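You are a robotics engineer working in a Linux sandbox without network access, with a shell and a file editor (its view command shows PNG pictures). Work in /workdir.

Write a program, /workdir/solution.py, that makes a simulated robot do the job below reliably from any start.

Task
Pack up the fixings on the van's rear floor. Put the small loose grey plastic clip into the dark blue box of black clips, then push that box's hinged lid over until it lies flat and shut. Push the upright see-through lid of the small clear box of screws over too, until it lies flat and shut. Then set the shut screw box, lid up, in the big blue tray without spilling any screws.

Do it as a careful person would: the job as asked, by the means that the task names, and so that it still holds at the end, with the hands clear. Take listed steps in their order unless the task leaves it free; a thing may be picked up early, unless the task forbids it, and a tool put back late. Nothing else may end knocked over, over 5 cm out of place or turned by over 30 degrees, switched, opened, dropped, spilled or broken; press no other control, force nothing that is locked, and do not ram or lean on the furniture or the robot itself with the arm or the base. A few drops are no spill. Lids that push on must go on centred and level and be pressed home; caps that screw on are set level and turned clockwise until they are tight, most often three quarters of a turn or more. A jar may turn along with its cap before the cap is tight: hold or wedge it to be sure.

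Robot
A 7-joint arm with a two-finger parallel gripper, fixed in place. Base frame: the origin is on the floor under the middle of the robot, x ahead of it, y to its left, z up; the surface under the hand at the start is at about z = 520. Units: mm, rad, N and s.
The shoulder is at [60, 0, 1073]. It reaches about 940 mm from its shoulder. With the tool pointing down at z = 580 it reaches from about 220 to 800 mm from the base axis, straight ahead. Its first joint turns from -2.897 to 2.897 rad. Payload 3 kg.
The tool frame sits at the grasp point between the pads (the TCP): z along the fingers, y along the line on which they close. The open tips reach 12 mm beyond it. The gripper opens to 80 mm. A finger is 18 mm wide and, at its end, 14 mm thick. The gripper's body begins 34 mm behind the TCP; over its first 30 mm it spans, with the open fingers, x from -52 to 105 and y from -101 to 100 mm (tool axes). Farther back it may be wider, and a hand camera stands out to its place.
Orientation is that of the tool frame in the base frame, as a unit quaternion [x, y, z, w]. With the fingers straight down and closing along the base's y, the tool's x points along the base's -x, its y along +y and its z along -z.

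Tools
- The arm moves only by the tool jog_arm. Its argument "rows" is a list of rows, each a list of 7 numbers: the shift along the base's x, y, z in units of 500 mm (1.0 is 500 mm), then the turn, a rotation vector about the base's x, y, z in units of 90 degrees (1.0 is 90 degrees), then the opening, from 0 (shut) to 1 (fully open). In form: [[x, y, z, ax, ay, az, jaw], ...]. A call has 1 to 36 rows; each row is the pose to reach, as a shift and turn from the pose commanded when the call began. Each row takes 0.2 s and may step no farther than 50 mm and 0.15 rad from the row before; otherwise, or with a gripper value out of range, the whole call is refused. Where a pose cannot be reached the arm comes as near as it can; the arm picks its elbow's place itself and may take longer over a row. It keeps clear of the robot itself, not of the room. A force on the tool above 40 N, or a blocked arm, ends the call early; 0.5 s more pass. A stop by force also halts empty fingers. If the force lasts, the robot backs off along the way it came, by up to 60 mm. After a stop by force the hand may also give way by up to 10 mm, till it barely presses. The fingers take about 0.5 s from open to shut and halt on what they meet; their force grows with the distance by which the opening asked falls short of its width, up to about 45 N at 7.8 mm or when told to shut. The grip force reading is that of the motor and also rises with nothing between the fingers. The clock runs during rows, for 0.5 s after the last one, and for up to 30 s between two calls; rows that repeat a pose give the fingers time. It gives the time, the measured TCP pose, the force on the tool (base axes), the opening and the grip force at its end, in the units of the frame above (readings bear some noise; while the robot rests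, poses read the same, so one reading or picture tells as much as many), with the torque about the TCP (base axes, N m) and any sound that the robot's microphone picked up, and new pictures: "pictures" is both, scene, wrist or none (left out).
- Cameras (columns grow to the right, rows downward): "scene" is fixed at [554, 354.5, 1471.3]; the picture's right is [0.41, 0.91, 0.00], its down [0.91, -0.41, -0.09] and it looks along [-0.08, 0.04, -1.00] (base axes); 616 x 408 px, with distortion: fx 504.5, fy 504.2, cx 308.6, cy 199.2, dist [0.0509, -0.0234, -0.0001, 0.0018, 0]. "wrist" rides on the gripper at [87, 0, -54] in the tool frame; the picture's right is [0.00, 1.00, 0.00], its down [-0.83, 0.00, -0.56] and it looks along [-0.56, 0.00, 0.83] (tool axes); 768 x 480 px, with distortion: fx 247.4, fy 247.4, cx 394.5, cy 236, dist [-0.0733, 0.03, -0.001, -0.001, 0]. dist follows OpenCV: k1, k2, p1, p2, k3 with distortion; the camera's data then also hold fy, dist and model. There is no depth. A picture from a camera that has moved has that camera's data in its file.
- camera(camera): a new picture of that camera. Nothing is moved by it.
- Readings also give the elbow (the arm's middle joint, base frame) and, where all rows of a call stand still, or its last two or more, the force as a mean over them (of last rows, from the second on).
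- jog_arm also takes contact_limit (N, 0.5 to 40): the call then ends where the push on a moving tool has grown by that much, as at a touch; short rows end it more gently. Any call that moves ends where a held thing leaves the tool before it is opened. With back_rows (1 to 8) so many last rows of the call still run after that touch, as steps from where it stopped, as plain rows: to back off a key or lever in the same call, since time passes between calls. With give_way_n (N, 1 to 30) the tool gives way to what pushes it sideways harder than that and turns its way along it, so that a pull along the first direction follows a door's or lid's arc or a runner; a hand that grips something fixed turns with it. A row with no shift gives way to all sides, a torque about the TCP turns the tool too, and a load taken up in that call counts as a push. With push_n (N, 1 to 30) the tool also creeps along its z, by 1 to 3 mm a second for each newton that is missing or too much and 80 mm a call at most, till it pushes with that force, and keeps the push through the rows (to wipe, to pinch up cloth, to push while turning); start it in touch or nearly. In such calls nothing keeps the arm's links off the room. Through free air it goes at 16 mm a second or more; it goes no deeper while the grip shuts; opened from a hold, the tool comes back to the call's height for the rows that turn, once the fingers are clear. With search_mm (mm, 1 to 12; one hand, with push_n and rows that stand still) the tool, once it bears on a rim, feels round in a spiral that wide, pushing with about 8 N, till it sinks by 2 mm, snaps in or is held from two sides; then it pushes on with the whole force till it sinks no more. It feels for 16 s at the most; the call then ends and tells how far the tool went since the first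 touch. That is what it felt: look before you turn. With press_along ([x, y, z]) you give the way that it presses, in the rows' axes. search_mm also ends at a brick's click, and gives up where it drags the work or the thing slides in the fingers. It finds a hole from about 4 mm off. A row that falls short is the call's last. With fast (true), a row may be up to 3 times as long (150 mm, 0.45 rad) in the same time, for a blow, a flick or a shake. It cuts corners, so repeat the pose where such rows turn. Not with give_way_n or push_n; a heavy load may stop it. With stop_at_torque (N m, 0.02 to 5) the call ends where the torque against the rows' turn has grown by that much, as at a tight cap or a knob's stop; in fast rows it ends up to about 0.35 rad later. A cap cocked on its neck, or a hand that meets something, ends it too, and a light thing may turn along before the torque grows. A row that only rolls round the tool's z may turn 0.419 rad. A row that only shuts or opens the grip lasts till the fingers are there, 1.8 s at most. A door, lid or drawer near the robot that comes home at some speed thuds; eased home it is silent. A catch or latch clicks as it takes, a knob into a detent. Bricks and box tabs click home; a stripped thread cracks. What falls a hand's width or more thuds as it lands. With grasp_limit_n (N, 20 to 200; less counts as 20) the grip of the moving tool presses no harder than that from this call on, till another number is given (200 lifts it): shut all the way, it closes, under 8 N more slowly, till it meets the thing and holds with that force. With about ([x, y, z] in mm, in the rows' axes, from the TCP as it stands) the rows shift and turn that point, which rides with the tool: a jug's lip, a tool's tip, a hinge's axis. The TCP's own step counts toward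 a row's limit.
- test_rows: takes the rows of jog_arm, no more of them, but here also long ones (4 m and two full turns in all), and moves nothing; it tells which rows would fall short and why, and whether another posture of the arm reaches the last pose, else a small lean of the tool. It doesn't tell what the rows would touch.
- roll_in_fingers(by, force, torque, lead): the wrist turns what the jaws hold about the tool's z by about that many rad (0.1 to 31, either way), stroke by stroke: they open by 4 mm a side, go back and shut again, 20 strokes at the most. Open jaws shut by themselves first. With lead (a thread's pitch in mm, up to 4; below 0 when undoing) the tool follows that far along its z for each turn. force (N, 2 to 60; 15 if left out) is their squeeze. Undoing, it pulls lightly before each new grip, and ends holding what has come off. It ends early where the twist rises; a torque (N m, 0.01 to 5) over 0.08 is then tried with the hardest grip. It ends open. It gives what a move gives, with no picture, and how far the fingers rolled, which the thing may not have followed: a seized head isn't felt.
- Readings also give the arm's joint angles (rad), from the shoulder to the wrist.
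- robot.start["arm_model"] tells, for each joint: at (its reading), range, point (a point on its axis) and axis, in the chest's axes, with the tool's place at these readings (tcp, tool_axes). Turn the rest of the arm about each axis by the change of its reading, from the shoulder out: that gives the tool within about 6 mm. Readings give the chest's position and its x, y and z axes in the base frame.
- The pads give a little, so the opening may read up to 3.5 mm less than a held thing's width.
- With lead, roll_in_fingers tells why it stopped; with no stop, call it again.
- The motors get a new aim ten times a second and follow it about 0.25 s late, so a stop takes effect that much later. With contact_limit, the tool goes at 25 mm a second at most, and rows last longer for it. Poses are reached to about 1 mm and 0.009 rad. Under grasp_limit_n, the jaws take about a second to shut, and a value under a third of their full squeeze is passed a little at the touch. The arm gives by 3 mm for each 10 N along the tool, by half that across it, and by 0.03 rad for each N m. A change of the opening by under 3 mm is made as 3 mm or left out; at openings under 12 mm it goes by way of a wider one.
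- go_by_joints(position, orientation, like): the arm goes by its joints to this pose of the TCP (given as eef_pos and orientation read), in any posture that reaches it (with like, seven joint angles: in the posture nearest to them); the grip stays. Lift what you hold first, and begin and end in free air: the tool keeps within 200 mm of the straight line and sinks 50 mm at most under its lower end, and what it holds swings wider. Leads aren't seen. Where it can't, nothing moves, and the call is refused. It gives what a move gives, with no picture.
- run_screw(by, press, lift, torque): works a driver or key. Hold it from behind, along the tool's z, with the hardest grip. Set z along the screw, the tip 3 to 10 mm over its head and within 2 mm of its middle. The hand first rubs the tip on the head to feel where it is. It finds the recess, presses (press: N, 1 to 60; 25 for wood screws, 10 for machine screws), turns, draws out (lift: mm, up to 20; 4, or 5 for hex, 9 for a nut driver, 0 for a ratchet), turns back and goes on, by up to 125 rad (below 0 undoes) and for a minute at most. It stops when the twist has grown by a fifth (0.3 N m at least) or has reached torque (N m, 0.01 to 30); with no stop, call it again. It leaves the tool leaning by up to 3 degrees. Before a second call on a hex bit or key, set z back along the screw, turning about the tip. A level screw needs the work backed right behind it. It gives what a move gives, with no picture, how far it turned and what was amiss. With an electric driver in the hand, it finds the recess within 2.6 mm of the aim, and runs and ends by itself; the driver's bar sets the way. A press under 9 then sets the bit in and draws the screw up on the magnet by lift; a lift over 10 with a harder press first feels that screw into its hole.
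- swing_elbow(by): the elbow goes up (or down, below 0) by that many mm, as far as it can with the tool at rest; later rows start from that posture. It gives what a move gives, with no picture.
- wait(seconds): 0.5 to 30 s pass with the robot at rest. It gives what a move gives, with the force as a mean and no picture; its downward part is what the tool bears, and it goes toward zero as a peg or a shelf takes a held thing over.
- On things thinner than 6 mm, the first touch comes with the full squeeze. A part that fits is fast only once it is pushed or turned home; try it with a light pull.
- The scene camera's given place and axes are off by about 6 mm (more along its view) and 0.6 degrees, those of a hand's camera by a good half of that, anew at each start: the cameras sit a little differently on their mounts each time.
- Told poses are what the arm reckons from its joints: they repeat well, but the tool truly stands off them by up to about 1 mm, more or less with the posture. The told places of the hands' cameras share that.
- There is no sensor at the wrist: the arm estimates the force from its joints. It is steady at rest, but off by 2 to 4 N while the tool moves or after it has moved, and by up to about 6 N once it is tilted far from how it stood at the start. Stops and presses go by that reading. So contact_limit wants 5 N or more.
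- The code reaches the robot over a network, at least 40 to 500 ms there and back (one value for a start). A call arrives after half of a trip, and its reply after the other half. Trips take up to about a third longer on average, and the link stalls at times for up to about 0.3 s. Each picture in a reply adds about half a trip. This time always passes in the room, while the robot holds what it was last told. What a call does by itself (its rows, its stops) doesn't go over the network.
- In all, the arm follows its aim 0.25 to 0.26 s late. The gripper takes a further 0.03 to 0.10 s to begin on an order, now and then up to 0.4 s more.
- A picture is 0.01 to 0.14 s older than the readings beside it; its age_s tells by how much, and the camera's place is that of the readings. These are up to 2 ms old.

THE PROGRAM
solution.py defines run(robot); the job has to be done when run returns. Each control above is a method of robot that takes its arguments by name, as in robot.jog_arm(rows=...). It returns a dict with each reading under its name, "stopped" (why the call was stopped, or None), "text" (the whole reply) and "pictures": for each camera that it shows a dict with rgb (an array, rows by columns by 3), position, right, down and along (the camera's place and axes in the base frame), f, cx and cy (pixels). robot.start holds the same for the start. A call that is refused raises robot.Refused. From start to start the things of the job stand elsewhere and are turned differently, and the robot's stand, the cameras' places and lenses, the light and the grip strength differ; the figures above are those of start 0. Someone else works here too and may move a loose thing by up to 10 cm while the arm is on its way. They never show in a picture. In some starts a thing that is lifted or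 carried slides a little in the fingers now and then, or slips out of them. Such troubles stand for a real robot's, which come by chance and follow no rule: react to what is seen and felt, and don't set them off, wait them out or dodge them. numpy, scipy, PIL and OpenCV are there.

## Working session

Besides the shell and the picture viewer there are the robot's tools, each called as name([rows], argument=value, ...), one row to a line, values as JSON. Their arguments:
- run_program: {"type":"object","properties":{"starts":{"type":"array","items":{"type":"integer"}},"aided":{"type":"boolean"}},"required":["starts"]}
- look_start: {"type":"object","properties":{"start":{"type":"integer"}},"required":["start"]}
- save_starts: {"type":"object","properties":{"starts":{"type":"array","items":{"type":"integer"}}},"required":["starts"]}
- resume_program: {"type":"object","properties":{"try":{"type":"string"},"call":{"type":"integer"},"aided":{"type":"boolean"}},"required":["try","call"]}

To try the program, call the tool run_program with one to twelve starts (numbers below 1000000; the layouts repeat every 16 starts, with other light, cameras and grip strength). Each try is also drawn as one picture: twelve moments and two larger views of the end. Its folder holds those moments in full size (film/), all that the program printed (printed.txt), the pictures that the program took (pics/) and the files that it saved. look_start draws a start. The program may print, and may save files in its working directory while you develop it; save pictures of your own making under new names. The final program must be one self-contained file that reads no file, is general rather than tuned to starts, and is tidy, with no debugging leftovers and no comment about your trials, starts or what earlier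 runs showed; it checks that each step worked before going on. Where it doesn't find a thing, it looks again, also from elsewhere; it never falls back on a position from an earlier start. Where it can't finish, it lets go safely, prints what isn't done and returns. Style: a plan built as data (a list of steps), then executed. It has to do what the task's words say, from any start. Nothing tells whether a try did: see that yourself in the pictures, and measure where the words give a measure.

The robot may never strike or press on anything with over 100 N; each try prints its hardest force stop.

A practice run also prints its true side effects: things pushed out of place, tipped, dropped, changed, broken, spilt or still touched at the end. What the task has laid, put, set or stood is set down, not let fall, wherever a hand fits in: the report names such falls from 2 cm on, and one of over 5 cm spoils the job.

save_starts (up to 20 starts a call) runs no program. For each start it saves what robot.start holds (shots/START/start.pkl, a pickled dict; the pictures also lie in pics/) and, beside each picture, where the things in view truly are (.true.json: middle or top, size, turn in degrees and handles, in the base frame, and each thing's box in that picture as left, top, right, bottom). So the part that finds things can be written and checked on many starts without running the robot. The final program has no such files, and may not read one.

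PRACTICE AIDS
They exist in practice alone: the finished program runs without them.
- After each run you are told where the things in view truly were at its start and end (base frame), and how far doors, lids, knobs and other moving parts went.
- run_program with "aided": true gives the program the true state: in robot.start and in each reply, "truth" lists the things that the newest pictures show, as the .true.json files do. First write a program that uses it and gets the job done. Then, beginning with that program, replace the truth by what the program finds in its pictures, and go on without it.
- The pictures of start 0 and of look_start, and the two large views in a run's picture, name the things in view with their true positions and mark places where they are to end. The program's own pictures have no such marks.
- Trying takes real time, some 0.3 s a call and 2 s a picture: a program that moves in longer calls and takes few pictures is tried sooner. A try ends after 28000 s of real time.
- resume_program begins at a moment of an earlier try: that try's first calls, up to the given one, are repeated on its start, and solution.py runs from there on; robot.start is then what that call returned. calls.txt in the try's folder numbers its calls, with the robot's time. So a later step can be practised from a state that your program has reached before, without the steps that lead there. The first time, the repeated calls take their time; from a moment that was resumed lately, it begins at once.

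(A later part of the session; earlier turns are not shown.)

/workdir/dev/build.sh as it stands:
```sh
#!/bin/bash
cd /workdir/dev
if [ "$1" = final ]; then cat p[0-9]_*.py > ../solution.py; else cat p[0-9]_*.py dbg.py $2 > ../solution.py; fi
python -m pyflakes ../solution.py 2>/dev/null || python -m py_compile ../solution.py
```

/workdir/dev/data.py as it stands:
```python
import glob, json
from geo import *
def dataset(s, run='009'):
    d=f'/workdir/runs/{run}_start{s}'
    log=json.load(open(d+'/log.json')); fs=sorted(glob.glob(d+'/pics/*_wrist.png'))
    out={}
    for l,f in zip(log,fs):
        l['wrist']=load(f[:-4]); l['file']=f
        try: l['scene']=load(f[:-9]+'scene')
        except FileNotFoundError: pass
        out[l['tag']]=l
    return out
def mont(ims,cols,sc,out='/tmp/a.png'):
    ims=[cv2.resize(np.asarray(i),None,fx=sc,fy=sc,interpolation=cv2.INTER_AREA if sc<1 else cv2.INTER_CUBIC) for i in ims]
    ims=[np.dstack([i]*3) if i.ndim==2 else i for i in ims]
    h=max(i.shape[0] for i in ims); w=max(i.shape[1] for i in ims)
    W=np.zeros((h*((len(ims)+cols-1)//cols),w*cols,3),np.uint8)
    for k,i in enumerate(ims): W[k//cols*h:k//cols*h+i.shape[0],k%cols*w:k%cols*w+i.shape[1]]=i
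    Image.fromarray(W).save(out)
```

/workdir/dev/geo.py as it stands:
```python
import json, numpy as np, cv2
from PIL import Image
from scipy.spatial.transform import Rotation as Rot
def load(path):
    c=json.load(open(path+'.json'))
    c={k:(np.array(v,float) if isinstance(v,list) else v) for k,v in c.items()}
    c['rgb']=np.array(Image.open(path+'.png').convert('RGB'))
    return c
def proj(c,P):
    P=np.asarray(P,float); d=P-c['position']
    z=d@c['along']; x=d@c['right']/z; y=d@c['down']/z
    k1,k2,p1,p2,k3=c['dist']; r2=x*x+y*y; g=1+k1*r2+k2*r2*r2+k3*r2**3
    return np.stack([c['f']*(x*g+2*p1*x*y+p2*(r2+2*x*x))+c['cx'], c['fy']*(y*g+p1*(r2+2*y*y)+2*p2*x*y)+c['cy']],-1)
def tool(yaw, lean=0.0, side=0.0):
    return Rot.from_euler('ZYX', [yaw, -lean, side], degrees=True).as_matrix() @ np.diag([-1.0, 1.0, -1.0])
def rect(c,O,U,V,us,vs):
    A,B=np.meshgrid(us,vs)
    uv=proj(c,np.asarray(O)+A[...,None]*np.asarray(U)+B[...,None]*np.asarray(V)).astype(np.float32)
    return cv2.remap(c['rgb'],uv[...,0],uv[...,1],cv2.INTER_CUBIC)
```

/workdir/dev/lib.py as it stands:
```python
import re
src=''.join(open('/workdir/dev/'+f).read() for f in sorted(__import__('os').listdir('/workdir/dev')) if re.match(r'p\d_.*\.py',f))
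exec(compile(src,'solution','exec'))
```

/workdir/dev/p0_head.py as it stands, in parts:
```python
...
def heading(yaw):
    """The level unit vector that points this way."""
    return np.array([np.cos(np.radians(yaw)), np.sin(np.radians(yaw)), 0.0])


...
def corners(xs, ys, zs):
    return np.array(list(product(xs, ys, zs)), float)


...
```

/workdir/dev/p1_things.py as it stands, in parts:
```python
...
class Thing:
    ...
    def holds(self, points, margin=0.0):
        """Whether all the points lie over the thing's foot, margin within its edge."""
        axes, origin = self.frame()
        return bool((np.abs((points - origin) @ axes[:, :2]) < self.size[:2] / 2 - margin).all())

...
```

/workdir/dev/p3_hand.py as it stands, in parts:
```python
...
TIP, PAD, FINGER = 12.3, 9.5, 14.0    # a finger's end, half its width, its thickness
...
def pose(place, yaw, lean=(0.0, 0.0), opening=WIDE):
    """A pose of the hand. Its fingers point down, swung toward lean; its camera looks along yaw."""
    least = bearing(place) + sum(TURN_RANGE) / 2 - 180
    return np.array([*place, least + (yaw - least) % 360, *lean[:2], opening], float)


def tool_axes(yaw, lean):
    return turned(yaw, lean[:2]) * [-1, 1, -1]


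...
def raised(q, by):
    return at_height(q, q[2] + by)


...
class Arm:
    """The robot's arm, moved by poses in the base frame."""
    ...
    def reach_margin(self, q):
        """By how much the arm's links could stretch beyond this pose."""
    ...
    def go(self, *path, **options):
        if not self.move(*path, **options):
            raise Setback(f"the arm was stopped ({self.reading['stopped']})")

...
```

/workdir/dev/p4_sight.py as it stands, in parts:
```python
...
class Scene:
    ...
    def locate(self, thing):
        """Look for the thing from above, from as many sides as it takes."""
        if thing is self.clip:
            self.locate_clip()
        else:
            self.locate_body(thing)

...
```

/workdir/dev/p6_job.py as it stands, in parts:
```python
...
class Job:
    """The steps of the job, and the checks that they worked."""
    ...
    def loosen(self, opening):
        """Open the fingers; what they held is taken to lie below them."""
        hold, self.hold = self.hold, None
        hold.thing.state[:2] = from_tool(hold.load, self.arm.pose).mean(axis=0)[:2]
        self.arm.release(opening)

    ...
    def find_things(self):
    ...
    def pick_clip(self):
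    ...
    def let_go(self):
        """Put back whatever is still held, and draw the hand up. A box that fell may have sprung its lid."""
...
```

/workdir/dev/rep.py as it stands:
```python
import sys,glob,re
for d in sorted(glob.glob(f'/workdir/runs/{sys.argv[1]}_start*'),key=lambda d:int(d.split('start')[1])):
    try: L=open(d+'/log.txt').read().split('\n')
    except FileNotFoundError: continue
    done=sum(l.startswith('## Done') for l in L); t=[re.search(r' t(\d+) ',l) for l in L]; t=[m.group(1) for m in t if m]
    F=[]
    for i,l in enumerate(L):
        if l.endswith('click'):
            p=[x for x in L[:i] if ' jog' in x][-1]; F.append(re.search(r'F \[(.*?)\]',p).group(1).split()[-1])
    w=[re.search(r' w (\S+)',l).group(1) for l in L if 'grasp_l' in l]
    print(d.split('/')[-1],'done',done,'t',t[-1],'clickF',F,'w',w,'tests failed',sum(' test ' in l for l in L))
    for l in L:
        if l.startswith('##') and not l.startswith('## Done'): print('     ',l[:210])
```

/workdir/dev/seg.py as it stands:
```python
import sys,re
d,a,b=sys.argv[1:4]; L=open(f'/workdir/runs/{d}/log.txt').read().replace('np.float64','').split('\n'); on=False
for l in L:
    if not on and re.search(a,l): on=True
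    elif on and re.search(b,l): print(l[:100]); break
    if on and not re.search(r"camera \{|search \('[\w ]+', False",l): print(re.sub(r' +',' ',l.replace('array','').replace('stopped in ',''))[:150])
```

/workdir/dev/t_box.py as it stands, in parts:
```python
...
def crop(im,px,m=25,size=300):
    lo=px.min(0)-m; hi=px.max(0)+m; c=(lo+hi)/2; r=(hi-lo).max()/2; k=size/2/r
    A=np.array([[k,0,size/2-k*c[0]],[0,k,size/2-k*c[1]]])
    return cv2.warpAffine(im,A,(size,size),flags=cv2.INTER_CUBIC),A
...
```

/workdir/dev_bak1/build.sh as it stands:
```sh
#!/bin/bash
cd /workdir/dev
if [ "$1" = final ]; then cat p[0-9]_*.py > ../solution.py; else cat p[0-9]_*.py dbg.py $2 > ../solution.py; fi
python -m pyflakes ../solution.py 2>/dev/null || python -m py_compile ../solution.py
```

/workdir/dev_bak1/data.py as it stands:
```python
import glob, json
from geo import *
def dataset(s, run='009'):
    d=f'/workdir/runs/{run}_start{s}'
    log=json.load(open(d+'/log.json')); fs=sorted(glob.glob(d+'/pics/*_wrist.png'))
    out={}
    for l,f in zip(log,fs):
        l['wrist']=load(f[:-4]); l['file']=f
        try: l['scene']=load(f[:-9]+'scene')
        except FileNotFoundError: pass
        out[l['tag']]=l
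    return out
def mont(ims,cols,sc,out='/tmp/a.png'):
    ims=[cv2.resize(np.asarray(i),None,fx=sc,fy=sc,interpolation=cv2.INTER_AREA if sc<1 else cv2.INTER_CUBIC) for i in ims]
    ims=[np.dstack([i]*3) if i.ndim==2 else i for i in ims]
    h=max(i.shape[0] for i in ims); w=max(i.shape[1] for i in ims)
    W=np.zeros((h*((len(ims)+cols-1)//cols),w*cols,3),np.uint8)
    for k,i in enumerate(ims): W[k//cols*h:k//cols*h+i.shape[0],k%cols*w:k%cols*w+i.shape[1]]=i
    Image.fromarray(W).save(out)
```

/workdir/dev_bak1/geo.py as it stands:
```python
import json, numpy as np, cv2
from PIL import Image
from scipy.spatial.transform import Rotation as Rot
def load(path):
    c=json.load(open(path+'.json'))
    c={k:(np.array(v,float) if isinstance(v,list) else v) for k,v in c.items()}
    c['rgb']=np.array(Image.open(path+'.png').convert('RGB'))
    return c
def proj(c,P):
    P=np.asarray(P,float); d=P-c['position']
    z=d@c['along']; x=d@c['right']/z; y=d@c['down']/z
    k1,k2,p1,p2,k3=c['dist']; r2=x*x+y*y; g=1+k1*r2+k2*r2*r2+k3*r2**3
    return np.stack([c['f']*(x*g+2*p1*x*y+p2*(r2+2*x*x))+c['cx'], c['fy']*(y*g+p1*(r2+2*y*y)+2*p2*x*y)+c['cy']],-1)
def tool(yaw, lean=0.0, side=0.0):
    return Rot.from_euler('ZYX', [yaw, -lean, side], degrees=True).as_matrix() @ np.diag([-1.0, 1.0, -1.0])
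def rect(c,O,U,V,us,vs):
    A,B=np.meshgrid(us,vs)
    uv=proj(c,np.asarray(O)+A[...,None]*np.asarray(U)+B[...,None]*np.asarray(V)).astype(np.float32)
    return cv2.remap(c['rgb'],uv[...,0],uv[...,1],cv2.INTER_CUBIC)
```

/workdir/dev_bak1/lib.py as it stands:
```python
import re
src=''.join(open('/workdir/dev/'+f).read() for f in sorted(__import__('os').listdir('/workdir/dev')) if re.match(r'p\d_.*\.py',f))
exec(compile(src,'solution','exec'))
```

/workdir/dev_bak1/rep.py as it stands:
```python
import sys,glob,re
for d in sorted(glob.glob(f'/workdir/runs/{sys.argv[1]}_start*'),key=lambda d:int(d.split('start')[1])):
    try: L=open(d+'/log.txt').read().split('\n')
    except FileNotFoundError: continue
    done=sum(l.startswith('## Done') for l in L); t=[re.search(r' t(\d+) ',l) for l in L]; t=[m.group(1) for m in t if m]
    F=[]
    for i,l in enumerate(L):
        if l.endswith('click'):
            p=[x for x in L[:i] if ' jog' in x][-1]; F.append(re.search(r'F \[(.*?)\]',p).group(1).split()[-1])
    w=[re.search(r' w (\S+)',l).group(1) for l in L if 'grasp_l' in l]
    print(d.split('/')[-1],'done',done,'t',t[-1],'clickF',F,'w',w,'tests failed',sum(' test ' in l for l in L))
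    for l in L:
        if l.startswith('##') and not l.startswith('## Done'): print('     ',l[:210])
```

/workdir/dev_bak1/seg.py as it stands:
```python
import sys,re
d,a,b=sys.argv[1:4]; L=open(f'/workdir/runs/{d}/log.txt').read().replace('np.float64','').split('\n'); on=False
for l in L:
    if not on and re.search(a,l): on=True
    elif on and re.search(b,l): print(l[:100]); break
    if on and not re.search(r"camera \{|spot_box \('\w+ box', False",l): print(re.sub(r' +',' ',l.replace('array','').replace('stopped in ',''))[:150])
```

```bash
cd /workdir/dev; python rep.py 015; python seg.py 015_start33 'Done: find' 'Done: put' | cut -c1-130; grep -n "spot (\|40 N\|force on" ../runs/015_start33/log.txt | cut -c1-150
```

```text
015_start33 done 6 t 187 clickF ['12.2', '10.3'] w ['24.7', '12.5', '66.1'] tests failed 0
      ## Setback at "put the clip into the clip box": the arm was stopped (stopped in row 5: the held thing left the tool; the commanded pose is now the measured one)
## Done: find the tray and the boxes
 9 t16 jog9 [796.6 13.3 700.4] F [ 1.5 -0.1 -0.9] w 80.2 
 search ('clip box', True, ([ 719.2, -119.3, 520. , 269.7, 0. , 0. , 109.9])) (0.0s)
 search ('screw box', True, ([803.5, 132.1, 520. , 326.6, 0. , 0. , 90.2])) (0.0s)
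 search ('tray', True, ([610.8, 141.7, 520. , 89.6, 0. , 0. , 0. ])) (0.0s)
 spot_clip (True, ([773. , 0.9, 520. , 0. , 0. , 0. , 0. ])) (0.6s)
 choose clip_grasps ((0.4), ([773. , 0.9, 532.3, -90. , -0. , -0. , 40. ]), (14.1), (9.1)) (0.2s)
 12 t22 jog19 [773. 1.7 572.8] F [ 0.1 -0.2 -0.2] w 40.3 
 spot_clip (True, ([772. , -1.1, 520. , 351. , 0. , 0. , 0. ])) (0.6s)
 spot ('clip', True, ([772. , -1.1, 520. , 351. , 0. , 0. , 0. ])) (0.7s)
 14 t26 jog10 {'contact': 12} [771.3 -1.9 538.7] F [ 1.6 -0.1 -0.3] w 40.3 
 15 t28 jog13 {'contact': 5} [771.6 -1.3 532.4] F [ 0.9 -2.3 0.8] w 40.3 row 9: TOUCH 
 16 t29 jog1 [771.7 -1.5 533.5] F [ 0.4 -1.7 0.2] w 40.3 
 17 t31 jog4 {'grasp_l': 20} [771.7 -1.2 533.5] F [ 0.3 -2.3 0. ] w 24.7 
 18 t32 jog2 [771.9 -1. 545.1] F [ 0.7 -0.3 -1.4] w 24.7 
 TRUTH curtain clip ([772.0, 0.0, 535.0], -90.0, 0)
 choose clip_releases ((0.9), ([ 707.2, -119.2, 561.3, -0.3, 0. , -0. , 36.7]), (7.8), (71.1)) (0.1s)
 21 t34 jog20 [771.3 -1.6 609.6] F [-1. 0.1 -0.6] w 7.6 row 5: the held thing left the tool 
 TRUTH curtain clip ([787.0, 19.0, 526.0], -176.0, 22)
## Setback at "put the clip into the clip box": the arm was stopped (row 5: the held thing left the tool; the commanded pose is no
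 22 t35 jog1 [771.4 -1.5 609.7] F [-0.7 0. -0.5] w 0.0 
 TRUTH curtain clip ([785.0, 19.0, 523.0], -175.0, 0)
 23 t37 jog4 [771.4 -1.6 609.6] F [-0.6 0. -0.5] w 14.1 
 24 t39 jog6 [771.5 -1.2 694.5] F [-0.4 -0.9 -1. ] w 14.1 
 26 t40 jog3 [771.6 -39.2 700.7] F [ 1.3 -0.8 -0.5] w 80.2 
 search ('clip box', True, ([ 719.3, -119.9, 520. , 269.1, 0. , 0. , 110. ])) (0.0s)
 search ('tray', True, ([607. , 141.2, 520. , 89.5, 0. , 0. , 0. ])) (0.0s)
 spot_clip (True, ([784.7, 18.6, 520. , 273. , 0. , 0. , 0. ])) (0.6s)
 choose clip_grasps ((2.9), ([784.6, 22.4, 533.5, -69. , 2.9, -7.5, 35.3]), (14.2), (4.5)) (0.3s)
 29 t44 jog9 [785.2 23.1 573.8] F [ 0.9 0.3 -0.9] w 35.0 
 spot_clip (True, ([784.7, 17.7, 520. , 276. , 0. , 0. , 0. ])) (0.6s)
 spot ('clip', True, ([784.7, 17.7, 520. , 276. , 0. , 0. , 0. ])) (0.6s)
 31 t48 jog10 {'contact': 12} [783.6 20.2 539.7] F [1.3 0. 1.1] w 35.0 
 32 t50 jog13 {'contact': 5} [785. 21.3 533.5] F [2.6 0.9 1.7] w 35.0 row 12: TOUCH 
 33 t51 jog1 [784.1 20.9 533.8] F [2.2 0.9 0.4] w 35.0 
 34 t54 jog4 {'grasp_l': 20} [784.3 21. 534.3] F [ 2.8 0.3 -0.1] w 12.5 
 35 t55 jog2 [784. 21.6 546.1] F [ 1.7 -1.9 -1.7] w 12.5 
 TRUTH curtain clip ([785.0, 18.0, 535.0], -159.0, 0)
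 choose clip_releases ((0.7), ([ 707.3, -119.7, 561.3, -0.9, 0. , -0. , 24.5]), (11.4), (70.9)) (0.0s)
 38 t59 jog18 [ 707.1 -120.4 606. ] F [1.7 0.2 0.1] w 12.5 
 TRUTH curtain clip ([708.0, -120.0, 595.0], -91.0, 8)
 spot ('clip box', np.True_, ([ 719.3, -119.9, 520. , 269.1, 0. , 0. , 110. ])) (0.1s)
 40 t63 jog12 {'contact': 12} [ 707.2 -119.6 562.1] F [ 0.2 -0.8 -0.4] w 12.5 
 TRUTH curtain clip ([708.0, -120.0, 550.0], -90.0, 8)
 41 t64 jog4 [ 707.3 -119.5 562.1] F [ 0.1 -0.9 -0.4] w 24.7 
 TRUTH curtain clip ([718.0, -141.0, 532.0], 75.0, 95)
 42 t66 jog3 [ 707.1 -119.1 601.6] F [ 0.2 0.5 -0.4] w 24.7 
 44 t68 jog6 [ 776.7 -121.5 699.8] F [ 0.4 -0.8 2.6] w 79.4 
 search ('clip box', True, ([ 720.4, -119.8, 520. , 269.6, 0. , 0. , 110.5])) (0.0s)
 search ('screw box', True, ([804.9, 132.1, 520. , 326.7, 0. , 0. , 90.2])) (0.0s)
 search ('tray', True, ([612. , 143.2, 520. , 89.7, 0. , 0. , 0. ])) (0.0s)
 spot_clip (False, ([ 708.8, -120.4, 520. , 276. , 0. , 0. , 0. ])) (1.4s)
 shows_clip_in_box True (0.0s)
## Done: put the clip into the clip box
28:    spot ('clip', True, array([772. ,  -1.1, 520. , 351. ,   0. ,   0. ,   0. ])) (0.7s)
53:    spot ('clip', True, array([784.7,  17.7, 520. , 276. ,   0. ,   0. ,   0. ])) (0.6s)
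64:    spot ('clip box', np.True_, array([ 719.3, -119.9,  520. ,  269.1,    0. ,    0. ,  110. ])) (0.1s)
86:    spot ('clip box', np.True_, array([ 721.5, -120.2,  520. ,  269.5,    0. ,    0. ,  108.9])) (0.1s)
98:    spot ('clip box', np.True_, array([ 721.5, -120.2,  520. ,  269.5,    0. ,    0. ,    5. ])) (0.1s)
109:  67 t104 jog1  [ 685.3 -120.5  582.4] F [ 3.2 -0.6  0.8] w 0.0 stopped in row 1: the force on the tool passed its limit at 40 N (the readings are
127:    spot ('screw box', True, array([802.5, 132.4, 520. , 326.5,   0. ,   0. ,  90.7])) (0.1s)
137:    spot ('screw box', True, array([802.4, 133.6, 520. , 326.5,   0. ,   0. ,   7.9])) (0.1s)
172:    spot ('screw box', True, array([802.6, 133. , 520. , 326.4,   0. ,   0. ,   4.1])) (0.1s)
```

```bash
cd /workdir/dev; for r in 010 012 013; do python rep.py $r | grep -v "^   "; done; grep -h "choose clip_grasps" ../runs/01[023]*/log.txt | sed 's/np.float64//g' | cut -c1-120; cat ../runs/015_start33/calls.txt | sed -n 17,22p | cut -c1-300
```

```text
010_start0 done 6 t 157 clickF ['7.2', '6.5'] w ['24.9', '66.1'] tests failed 0
012_start4 done 6 t 168 clickF ['6.9', '11.6'] w ['11.1', '66.2'] tests failed 0
013_start17 done 6 t 182 clickF ['11.6', '5.6'] w ['24.6', '66.0'] tests failed 0
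013_start23 done 6 t 178 clickF ['0.3', '11.2'] w ['25.5', '66.2'] tests failed 0
013_start26 done 6 t 178 clickF ['-0.9', '11.6'] w ['24.9', '66.1'] tests failed 0
013_start27 done 6 t 227 clickF ['9.6', '18.7', '13.1'] w ['25.7', '66.0', '66.0'] tests failed 0
013_start28 done 6 t 173 clickF ['5.4', '8.'] w ['25.6', '66.2'] tests failed 0
013_start29 done 6 t 163 clickF ['7.4', '11.5'] w ['25.5', '66.1'] tests failed 0
013_start30 done 6 t 171 clickF ['7.5', '8.2'] w ['25.1', '66.0'] tests failed 0
013_start31 done 6 t 178 clickF ['8.6', '18.8'] w ['12.6', '65.9'] tests failed 0
    choose clip_grasps ((3.9), array([620.3, 476.1, 533.8, -15. ,   9.7,  -2.6,  43.5]), (8.2), (1.7)) (0.9s)
    choose clip_grasps ((5.7), array([690.3, 405.3, 534.8, 175. ,  19.9,  -1.7,  42.9]), (6.3), (4.7)) (0.5s)
    choose clip_grasps ((0.4), array([775.3,  -0.5, 532.3, -90. ,  -0. ,  -0. ,  40. ]), (14.3), (7.3)) (0.2s)
    choose clip_grasps ((2.6), array([618.4, 474.8, 534.4, -27. ,  14.3,  -7.3,  43.1]), (11.3), (2.5)) (0.3s)
    choose clip_grasps ((4.6), array([620.5, 473.9, 534.4, -24. ,  14.6,  -6.5,  43.5]), (6.9), (3.3)) (0.6s)
    choose clip_grasps ((4.7), array([653.4, 441.3, 535.5, 159. ,  29.9, -11.5,  43.4]), (3.2), (6.8)) (0.9s)
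    choose clip_grasps ((2.6), array([619.3, 474.6, 534.4, -27. ,  14.3,  -7.3,  43.1]), (10.7), (2.1)) (0.3s)
    choose clip_grasps ((2.6), array([618.8, 475.1, 534.4, -27. ,  14.3,  -7.3,  43.1]), (10.8), (2.0)) (0.3s)
    choose clip_grasps ((2.6), array([618.7, 476.2, 534.4, -27. ,  14.3,  -7.3,  43.1]), (10.3), (1.7)) (0.3s)
    choose clip_grasps ((4.7), array([653.1, 442.2, 535.5, 159. ,  29.9, -11.5,  43.4]), (3.2), (6.4)) (0.9s)
    choose clip_grasps ((2.8), array([619.5, 476.7, 534.8, -27. ,  17.8,  -9.1,  43.1]), (7.7), (1.9)) (0.4s)
    choose clip_grasps ((1.3), array([559.9, 493.8, 532.3,  42. ,   0. ,   0. ,  28. ]), (16.3), (17.7)) (0.2s)
    choose clip_grasps ((1.0), array([547.1, 499.7, 532.3,  45. ,   0. ,   0. ,  28. ]), (15.6), (21.8)) (0.2s)
17 31.1 s jog_arm
18 32.2 s jog_arm
19 32.4 s test_rows
20 32.6 s test_rows
21 34.2 s jog_arm
22 35.0 s jog_arm
```

```bash
cd /workdir/dev; cat > x_hold.py <<'E'

def _hold_test(robot):
    job = Job(robot); arm, scene = job.arm, job.scene
    job.find_things()
    for k in range(4):
        try:
            scene.locate(scene.clip)
            if scene.clip_box.holds(scene.clip.state[:3]): break
            job.pick_clip()
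            home = job.hold.grip; t0 = arm.reading['clock']; w = arm.width; g = arm.reading['gripper_force']
            far = raised(home, 50); far[:2] *= 0.95
            for n in range(3):
                arm.go(raised(home, 30), far, raised(home, 30), step=15)
            print('held', w, g, round(arm.reading['clock'] - t0, 1), arm.width)
            arm.go(raised(home, 3), step=10); job.loosen(arm.width + 14); arm.go(raised(home, 60))
        except Setback as why:
            print('lost', w, g, round(arm.reading['clock'] - t0, 1), str(why)[:70]); job.let_go()
_run = _hold_test
E
./build.sh dbg x_hold.py
```

```text
(no output)
```

run_program(starts=[33,17,26], aided=true)

```text
start 33: the program ran to its end; ended at 156 s after 101 calls; force stops 0; side effects: none; picture: runs/016_start33/film.png
truly, at the start (base frame, mm): curtain clip middle [773.0, 0.0, 523.0], turned -90.0 degrees; clip box middle [720.0, -120.0, 543.0], turned -90.0 degrees; clip box lid middle [784.0, -120.0, 612.0], turned to 110.0 degrees (shut 0.0, open 110.0); screw box lid middle [822.0, 161.0, 585.0], turned to 90.0 degrees (shut 0.0, open 150.0); screw box middle [803.0, 132.0, 535.0], turned -33.0 degrees; bonded parts tray top [610.0, 140.0, 523.0], turned -90.0 degrees
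truly, at the end (base frame, mm): curtain clip middle [739.0, 82.0, 523.0], turned -91.0 degrees; clip box middle [720.0, -120.0, 543.0], turned -90.0 degrees; clip box lid middle [784.0, -120.0, 612.0], turned to 110.0 degrees (shut 0.0, open 110.0); screw box lid middle [822.0, 161.0, 585.0], turned to 90.0 degrees (shut 0.0, open 150.0); screw box middle [803.0, 132.0, 535.0], turned -33.0 degrees; bonded parts tray top [610.0, 140.0, 523.0], turned -90.0 degrees; screw middle [762.0, 135.0, 545.0], turned 151.0 degrees; screw middle [782.0, 122.0, 545.0], turned 152.0 degrees; screw middle [772.0, 135.0, 539.0], turned 60.0 degrees; screw middle [762.0, 135.0, 533.0], turned -32.0 degrees; screw middle [763.0, 141.0, 539.0], turned -124.0 degrees; screw middle [782.0, 129.0, 539.0], turned -126.0 degrees; screw middle [769.0, 146.0, 545.0], turned 141.0 degrees; screw middle [791.0, 123.0, 539.0], turned 59.0 degrees; screw middle [789.0, 133.0, 545.0], turned -38.0 degrees; screw middle [772.0, 135.0, 527.0], turned -129.0 degrees
truly, parts that move: clip box lid turns from 0 (shut) to 110 (open) degrees: 110 at the start, 110 to 110 on the way, 110 at the end; screw box lid turns from 0 (shut) to 150 (open) degrees: 90 at the start, 90 to 90 on the way, 90 at the end
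held 12.5 17.6 6.3 12.5
held 12.5 19.6 6.4 12.5
held 12.5 19.3 6.5 12.5
held 12.5 19.4 6.4 12.5

start 17: the program ran to its end; ended at 100 s after 66 calls; force stops 0; side effects: none; picture: runs/016_start17/film.png
truly, at the start (base frame, mm): curtain clip middle [773.0, 0.0, 523.0], turned -90.0 degrees; clip box middle [720.0, -120.0, 543.0], turned -90.0 degrees; clip box lid middle [784.0, -120.0, 612.0], turned to 110.0 degrees (shut 0.0, open 110.0); screw box lid middle [822.0, 161.0, 585.0], turned to 90.0 degrees (shut 0.0, open 150.0); screw box middle [803.0, 132.0, 535.0], turned -33.0 degrees; bonded parts tray top [610.0, 140.0, 523.0], turned -90.0 degrees
truly, at the end (base frame, mm): curtain clip middle [835.0, -22.0, 523.0], turned -88.0 degrees; clip box middle [720.0, -120.0, 543.0], turned -90.0 degrees; clip box lid middle [784.0, -120.0, 612.0], turned to 110.0 degrees (shut 0.0, open 110.0); screw box lid middle [822.0, 161.0, 585.0], turned to 90.0 degrees (shut 0.0, open 150.0); screw box middle [803.0, 132.0, 535.0], turned -33.0 degrees; bonded parts tray top [610.0, 140.0, 523.0], turned -90.0 degrees; screw middle [823.0, 96.0, 545.0], turned -35.0 degrees; screw middle [803.0, 109.0, 545.0], turned 150.0 degrees; screw middle [830.0, 106.0, 545.0], turned 148.0 degrees; screw middle [828.0, 99.0, 539.0], turned -122.0 degrees; screw middle [818.0, 105.0, 539.0], turned 52.0 degrees; screw middle [782.0, 122.0, 545.0], turned 152.0 degrees; screw middle [823.0, 96.0, 533.0], turned -29.0 degrees; screw middle [809.0, 111.0, 539.0], turned 63.0 degrees; screw middle [810.0, 120.0, 545.0], turned 143.0 degrees; screw middle [800.0, 117.0, 539.0], turned -120.0 degrees
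truly, parts that move: clip box lid turns from 0 (shut) to 110 (open) degrees: 110 at the start, 110 to 110 on the way, 110 at the end; screw box lid turns from 0 (shut) to 150 (open) degrees: 90 at the start, 90 to 90 on the way, 90 at the end
held 24.6 19.0 6.1 24.6
held 24.6 19.0 6.1 24.6
held 24.8 19.0 6.2 24.8
lost 24.8 19.0 15.1 the hand cannot get at the clip

start 26: the program ran to its end; ended at 119 s after 74 calls; force stops 0; side effects: none; picture: runs/016_start26/film.png
truly, at the start (base frame, mm): curtain clip middle [653.0, 441.0, 523.0], turned -45.0 degrees; clip box middle [700.0, 318.0, 543.0], turned -45.0 degrees; clip box lid middle [745.0, 363.0, 612.0], turned to 110.0 degrees (shut 0.0, open 110.0); screw box lid middle [573.0, 589.0, 585.0], turned to 90.0 degrees (shut 0.0, open 150.0); screw box middle [580.0, 555.0, 535.0], turned 12.0 degrees; bonded parts tray top [438.0, 424.0, 523.0], turned -45.0 degrees; bonded parts tray middle [438.0, 424.0, 535.0], turned -45.0 degrees
truly, at the end (base frame, mm): curtain clip middle [631.0, 438.0, 522.0], turned 100.0 degrees; clip box middle [700.0, 318.0, 543.0], turned -45.0 degrees; clip box lid middle [745.0, 363.0, 612.0], turned to 110.0 degrees (shut 0.0, open 110.0); screw box lid middle [573.0, 589.0, 585.0], turned to 90.0 degrees (shut 0.0, open 150.0); screw box middle [580.0, 555.0, 535.0], turned 12.0 degrees; screw middle [596.0, 539.0, 545.0], turned -165.0 degrees; screw middle [620.0, 544.0, 545.0], turned 10.0 degrees; screw middle [572.0, 534.0, 545.0], turned -163.0 degrees; trim clip middle [698.0, 321.0, 534.0], turned -45.0 degrees; trim clip middle [719.0, 334.0, 534.0], turned -45.0 degrees; screw middle [549.0, 529.0, 545.0], turned -164.0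 degrees; screw middle [599.0, 545.0, 539.0], turned 108.0 degrees; screw middle [610.0, 547.0, 539.0], turned 97.0 degrees; screw middle [589.0, 543.0, 539.0], turned -75.0 degrees; screw middle [594.0, 552.0, 545.0], turned -172.0 degrees; screw middle [621.0, 550.0, 539.0], turned -76.0 degrees
truly, parts that move: clip box lid turns from 0 (shut) to 110 (open) degrees: 110 at the start, 110 to 110 on the way, 110 at the end; screw box lid turns from 0 (shut) to 150 (open) degrees: 90 at the start, 90 to 90 on the way, 90 at the end
held 24.9 17.8 6.3 24.9
held 24.6 17.8 6.7 23.8
held 23.5 17.7 6.2 23.5
lost 12.5 18.2 1.2 the arm was stopped (stopped in row 4: the held thing left the tool; t
```

```bash
cd /workdir/runs; for s in 33 17 26; do echo == $s; grep -E "TRUTH curtain|grasp_l|left the|##" 016_start$s/log.txt | cut -c1-100 | awk '{$1=$1};1' | head -42; done
```

```text
== 33
TRUTH curtain clip ([773.0, 0.0, 523.0], -90.0, 0)
TRUTH curtain clip ([749.0, 53.0, 523.0], -97.0, 0)
TRUTH curtain clip ([748.0, 55.0, 523.0], -97.0, 0)
TRUTH curtain clip ([736.0, 80.0, 523.0], -96.0, 0)
30 t49 jog4 {'grasp_l': 20} [731.5 79.3 533.7] F [ 0.9 0.3 -0.5] w 12.5
TRUTH curtain clip ([737.0, 79.0, 524.0], -93.0, 0)
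TRUTH curtain clip ([737.0, 79.0, 536.0], -93.0, 0)
TRUTH curtain clip ([737.0, 79.0, 553.0], -93.0, 0)
TRUTH curtain clip ([738.0, 80.0, 554.0], -94.0, 0)
## held 12.5 17.6 6.3 12.5
TRUTH curtain clip ([737.0, 78.0, 527.0], -93.0, 0)
TRUTH curtain clip ([736.0, 79.0, 523.0], -93.0, 0)
51 t80 jog4 {'grasp_l': 20} [730.7 80.7 533.4] F [ 0.1 -1.7 2. ] w 12.5
TRUTH curtain clip ([736.0, 79.0, 536.0], -97.0, 0)
TRUTH curtain clip ([737.0, 80.0, 553.0], -97.0, 0)
TRUTH curtain clip ([736.0, 79.0, 552.0], -97.0, 0)
## held 12.5 19.6 6.4 12.5
TRUTH curtain clip ([737.0, 81.0, 527.0], -97.0, 0)
TRUTH curtain clip ([737.0, 81.0, 523.0], -97.0, 0)
73 t113 jog4 {'grasp_l': 20} [733.2 81.7 533.5] F [ 0.5 -0.9 0.4] w 12.5
TRUTH curtain clip ([738.0, 81.0, 536.0], -90.0, 1)
TRUTH curtain clip ([738.0, 81.0, 553.0], -90.0, 1)
TRUTH curtain clip ([739.0, 82.0, 554.0], -90.0, 1)
TRUTH curtain clip ([738.0, 81.0, 553.0], -90.0, 1)
## held 12.5 19.3 6.5 12.5
TRUTH curtain clip ([739.0, 81.0, 527.0], -91.0, 1)
TRUTH curtain clip ([739.0, 83.0, 523.0], -90.0, 0)
94 t145 jog4 {'grasp_l': 20} [734.8 84.4 533.8] F [ 3.1 -0.5 1.4] w 12.5
TRUTH curtain clip ([738.0, 84.0, 535.0], -90.0, 1)
TRUTH curtain clip ([739.0, 85.0, 554.0], -90.0, 0)
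TRUTH curtain clip ([738.0, 84.0, 553.0], -90.0, 1)
## held 12.5 19.4 6.4 12.5
TRUTH curtain clip ([740.0, 84.0, 526.0], -90.0, 1)
TRUTH curtain clip ([739.0, 82.0, 523.0], -91.0, 0)
== 17
TRUTH curtain clip ([773.0, 0.0, 523.0], -90.0, 0)
18 t30 jog4 {'grasp_l': 20} [774.4 -0.8 533.9] F [-1.5 -0.5 -0.6] w 24.6
TRUTH curtain clip ([774.0, 0.0, 534.0], -90.0, 0)
TRUTH curtain clip ([773.0, 0.0, 553.0], -90.0, 0)
## held 24.6 19.0 6.1 24.6
TRUTH curtain clip ([774.0, 0.0, 526.0], -90.0, 0)
TRUTH curtain clip ([774.0, 0.0, 523.0], -90.0, 0)
35 t54 jog4 {'grasp_l': 20} [775. -1.6 533.4] F [-0.5 0. -0.4] w 24.6
TRUTH curtain clip ([775.0, 0.0, 535.0], -90.0, 0)
TRUTH curtain clip ([774.0, 0.0, 553.0], -90.0, 0)
## held 24.6 19.0 6.1 24.6
TRUTH curtain clip ([774.0, 1.0, 526.0], -90.0, 0)
TRUTH curtain clip ([775.0, 1.0, 523.0], -90.0, 0)
52 t80 jog4 {'grasp_l': 20} [775.8 0.8 533.6] F [-1.2 -1.5 -1.3] w 24.8
TRUTH curtain clip ([775.0, 0.0, 535.0], -90.0, 0)
TRUTH curtain clip ([776.0, 1.0, 553.0], -90.0, 0)
TRUTH curtain clip ([775.0, 0.0, 554.0], -90.0, 0)
## held 24.8 19.0 6.2 24.8
TRUTH curtain clip ([775.0, 1.0, 527.0], -90.0, 0)
TRUTH curtain clip ([775.0, 1.0, 523.0], -90.0, 0)
TRUTH curtain clip ([835.0, -22.0, 523.0], -88.0, 0)
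## lost 24.8 19.0 15.1 the hand cannot get at the clip
== 26
TRUTH curtain clip ([653.0, 441.0, 523.0], -45.0, 0)
18 t32 jog4 {'grasp_l': 20} [652.3 432.4 534.6] F [ 1.5 0.1 -1.8] w 24.9
TRUTH curtain clip ([650.0, 431.0, 523.0], -47.0, 0)
TRUTH curtain clip ([650.0, 431.0, 535.0], -47.0, 0)
TRUTH curtain clip ([650.0, 432.0, 554.0], -47.0, 0)
## held 24.9 17.8 6.3 24.9
TRUTH curtain clip ([650.0, 432.0, 526.0], -48.0, 0)
TRUTH curtain clip ([650.0, 432.0, 523.0], -49.0, 0)
35 t58 jog4 {'grasp_l': 20} [653.1 431.9 534.6] F [-0.3 0. -1.3] w 24.6
TRUTH curtain clip ([650.0, 431.0, 535.0], -50.0, 0)
TRUTH curtain clip ([650.0, 431.0, 553.0], -56.0, 1)
## held 24.6 17.8 6.7 23.8
TRUTH curtain clip ([650.0, 431.0, 526.0], -56.0, 1)
TRUTH curtain clip ([649.0, 431.0, 523.0], -56.0, 0)
52 t85 jog4 {'grasp_l': 20} [652.7 431. 535.2] F [-0.1 0.7 0.1] w 23.5
TRUTH curtain clip ([649.0, 430.0, 535.0], -57.0, 0)
TRUTH curtain clip ([649.0, 431.0, 553.0], -57.0, 0)
## held 23.5 17.7 6.2 23.5
TRUTH curtain clip ([648.0, 430.0, 526.0], -57.0, 0)
TRUTH curtain clip ([649.0, 429.0, 523.0], -59.0, 0)
69 t112 jog4 {'grasp_l': 20} [647. 426.7 534.9] F [ 0.9 -0.8 -0.1] w 12.5
TRUTH curtain clip ([649.0, 426.0, 523.0], -94.0, 0)
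TRUTH curtain clip ([649.0, 427.0, 535.0], -94.0, 0)
71 t114 jog8 [629.7 415.5 575.8] F [ 0. 0. -0.9] w 0.0 stopped in row 4: the held thing left t
TRUTH curtain clip ([631.0, 438.0, 522.0], 100.0, 171)
## lost 12.5 18.2 1.2 the arm was stopped (stopped in row 4: the held thing left the tool; t
```

```bash
cd /workdir/dev; cat fake.py; cat t_map.py; python - <<'E'
exec(open('lib.py').read())
class A: shoulder=np.array([60,0,1073.])
def maxr(yaw,lean,pt,z):
    lo,hi=600,900
    R=tool_axes(yaw,lean)
    for _ in range(12):
        m=(lo+hi)/2; q=pose(np.array([60+m,0,z])-R@pt,yaw,lean)
        if Arm.reach_margin(A,q)>0.5: lo=m
        else: hi=m
    return lo
res=[]
for yaw in range(-90,181,15):
    best=[]
    for pitch in range(-40,41,4):
        for roll in (0,1.5,3,-1.5,-3):
            lean=(pitch*heading(yaw)+roll*heading(yaw+90))[:2]; R=tool_axes(yaw,lean)
            for s in (1,-1):
                for x in ((-6,0,6) if abs(pitch)<=4 else (PAD*np.sign(pitch),)):
                    pt=np.array([x,s*50,TIP]); allt=corners((-PAD,PAD),(-54,-40,40,54),(TIP,))@R.T
                    if (R@pt)[2]-allt[:,2].min()>5: continue
                    best.append((round(maxr(yaw,lean,pt,526)),pitch,roll,s,x))
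    print(yaw,sorted(best)[-1], sorted(b for b in best if b[2]==0)[-1])
E
```

```text
from lib import *
import time
np.set_printoptions(precision=1,suppress=True,linewidth=200)
class FR:
    start={'chest position':[0,0,1073],'grip_width':80,'ft_force':[0,0,0],'orientation':[0,1,0,0],'eef_pos':[413,147,812]}
    def test_rows(s,rows): return {'text':'every row is in reach'}
def world(name):
    job=Job(FR()); sc=job.scene
    st=lambda x,y,yaw,lid=0: np.array([x,y,520,yaw,0,0,lid],float)
    if name=='B':
        sc.clip.state,sc.clip_box.state,sc.screw_box.state,sc.tray.state=st(773,0,0),st(720,-120,-90,110),st(803,132,-33,90),st(610,140,-90)
    else:
        d=dict(A=0,C=35.4,D=70.7)[name]
        sc.clip.state,sc.clip_box.state,sc.screw_box.state,sc.tray.state=st(617+d,476-d,45),st(665+d,354-d,-45,110),st(545+d,590-d,12,90),st(403+d,460-d,-45)
    job.arm.pose=pose([*sc.clip.state[:2],700],bearing(sc.clip.state))
    return job
if __name__=='__main__':
    for n in 'ABCD':
        job=world(n); sc=job.scene; t0=time.time()
        o=job.from_above(clip_grasps(sc),sc.solids()); q=o.path[0]
        print(n,round(o.cost,1),q,'askew',abs((q[3]-sc.clip.state[3])%180-90),round(time.time()-t0,1))
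from fake import *
import sys
from multiprocessing import Pool
def one(a):
    n,dx,dy=a
    job=world(n); sc=job.scene; cb=sc.clip_box
    p=sc.clip.state[:3]+dx*heading(cb.state[3])+dy*heading(cb.state[3]+90)
    rng=np.random.default_rng(abs(dx*1000+dy)); sc.clip.state[:3]=p; sc.clip.state[3]+=rng.uniform(0,360)
    pts=sc.clip.to_base(corners((-12,0,12),(-6,6),(3,)))
    if distance(pts,sc.solids())<0.5: return '#'
    sc.clip.state[2]=sc.ground(p)
    o=job.from_above(clip_grasps(sc),sc.solids())
    return 'X' if o is None else '.' if o.cost<5 else 'o' if o.cost<9 else 'O'
if __name__=='__main__':
    xs=range(-100,101,14); ys=range(100,-141,-20)
    with Pool(2) as P:
        R={n:np.array(P.map(one,[(n,x,y) for y in ys for x in xs])).reshape(len(ys),-1) for n in 'ABD'}
    for i,y in enumerate(ys): print(f'{y:5d}','   '.join(' '.join(R[n][i]) for n in R))
-90 (780, 8, 1.5, 1, np.float64(9.5)) (777, 4, 0, 1, 6)
-75 (785, 28, 1.5, 1, np.float64(9.5)) (782, 24, 0, 1, np.float64(9.5))
-60 (795, 40, 1.5, 1, np.float64(9.5)) (794, 36, 0, 1, np.float64(9.5))
-45 (799, 40, 1.5, 1, np.float64(9.5)) (799, 40, 0, 1, np.float64(9.5))
-30 (794, 40, -3, 1, np.float64(9.5)) (792, 40, 0, 1, np.float64(9.5))
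-15 (781, 32, -3, 1, np.float64(9.5)) (777, 32, 0, 1, np.float64(9.5))
0 (767, 28, 3, -1, np.float64(9.5)) (764, 28, 0, 1, np.float64(9.5))
15 (781, 32, 3, -1, np.float64(9.5)) (777, 32, 0, -1, np.float64(9.5))
30 (794, 40, 3, -1, np.float64(9.5)) (792, 40, 0, -1, np.float64(9.5))
45 (799, 40, 1.5, -1, np.float64(9.5)) (799, 40, 0, -1, np.float64(9.5))
60 (795, 40, -1.5, -1, np.float64(9.5)) (794, 36, 0, -1, np.float64(9.5))
75 (785, 28, -1.5, -1, np.float64(9.5)) (782, 24, 0, -1, np.float64(9.5))
90 (780, 8, -1.5, -1, np.float64(9.5)) (777, 4, 0, -1, 6)
105 (785, -16, -1.5, -1, np.float64(-9.5)) (782, -16, 0, -1, np.float64(-9.5))
120 (795, -32, -1.5, -1, np.float64(-9.5)) (794, -36, 0, -1, np.float64(-9.5))
135 (799, -36, -1.5, -1, np.float64(-9.5)) (799, -40, 0, -1, np.float64(-9.5))
150 (794, -36, 3, -1, np.float64(-9.5)) (792, -40, 0, -1, np.float64(-9.5))
165 (781, -32, 3, -1, np.float64(-9.5)) (777, -28, 0, -1, np.float64(-9.5))
180 (767, -28, 3, -1, np.float64(-9.5)) (764, -28, 0, 1, np.float64(-9.5))
```

```bash
cd /workdir/dev; rm -f /tmp/a.png; python - <<'E'
from data import *
a=Image.open('/workdir/runs/013_start27/pics/017_wrist.png').convert('RGB').crop((350,200,450,270))
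b=Image.open('/workdir/runs/013_start27/pics/028_wrist.png').convert('RGB').crop((345,275,445,345))
mont([a,b],2,5)
E
```

```text
(no output)
```

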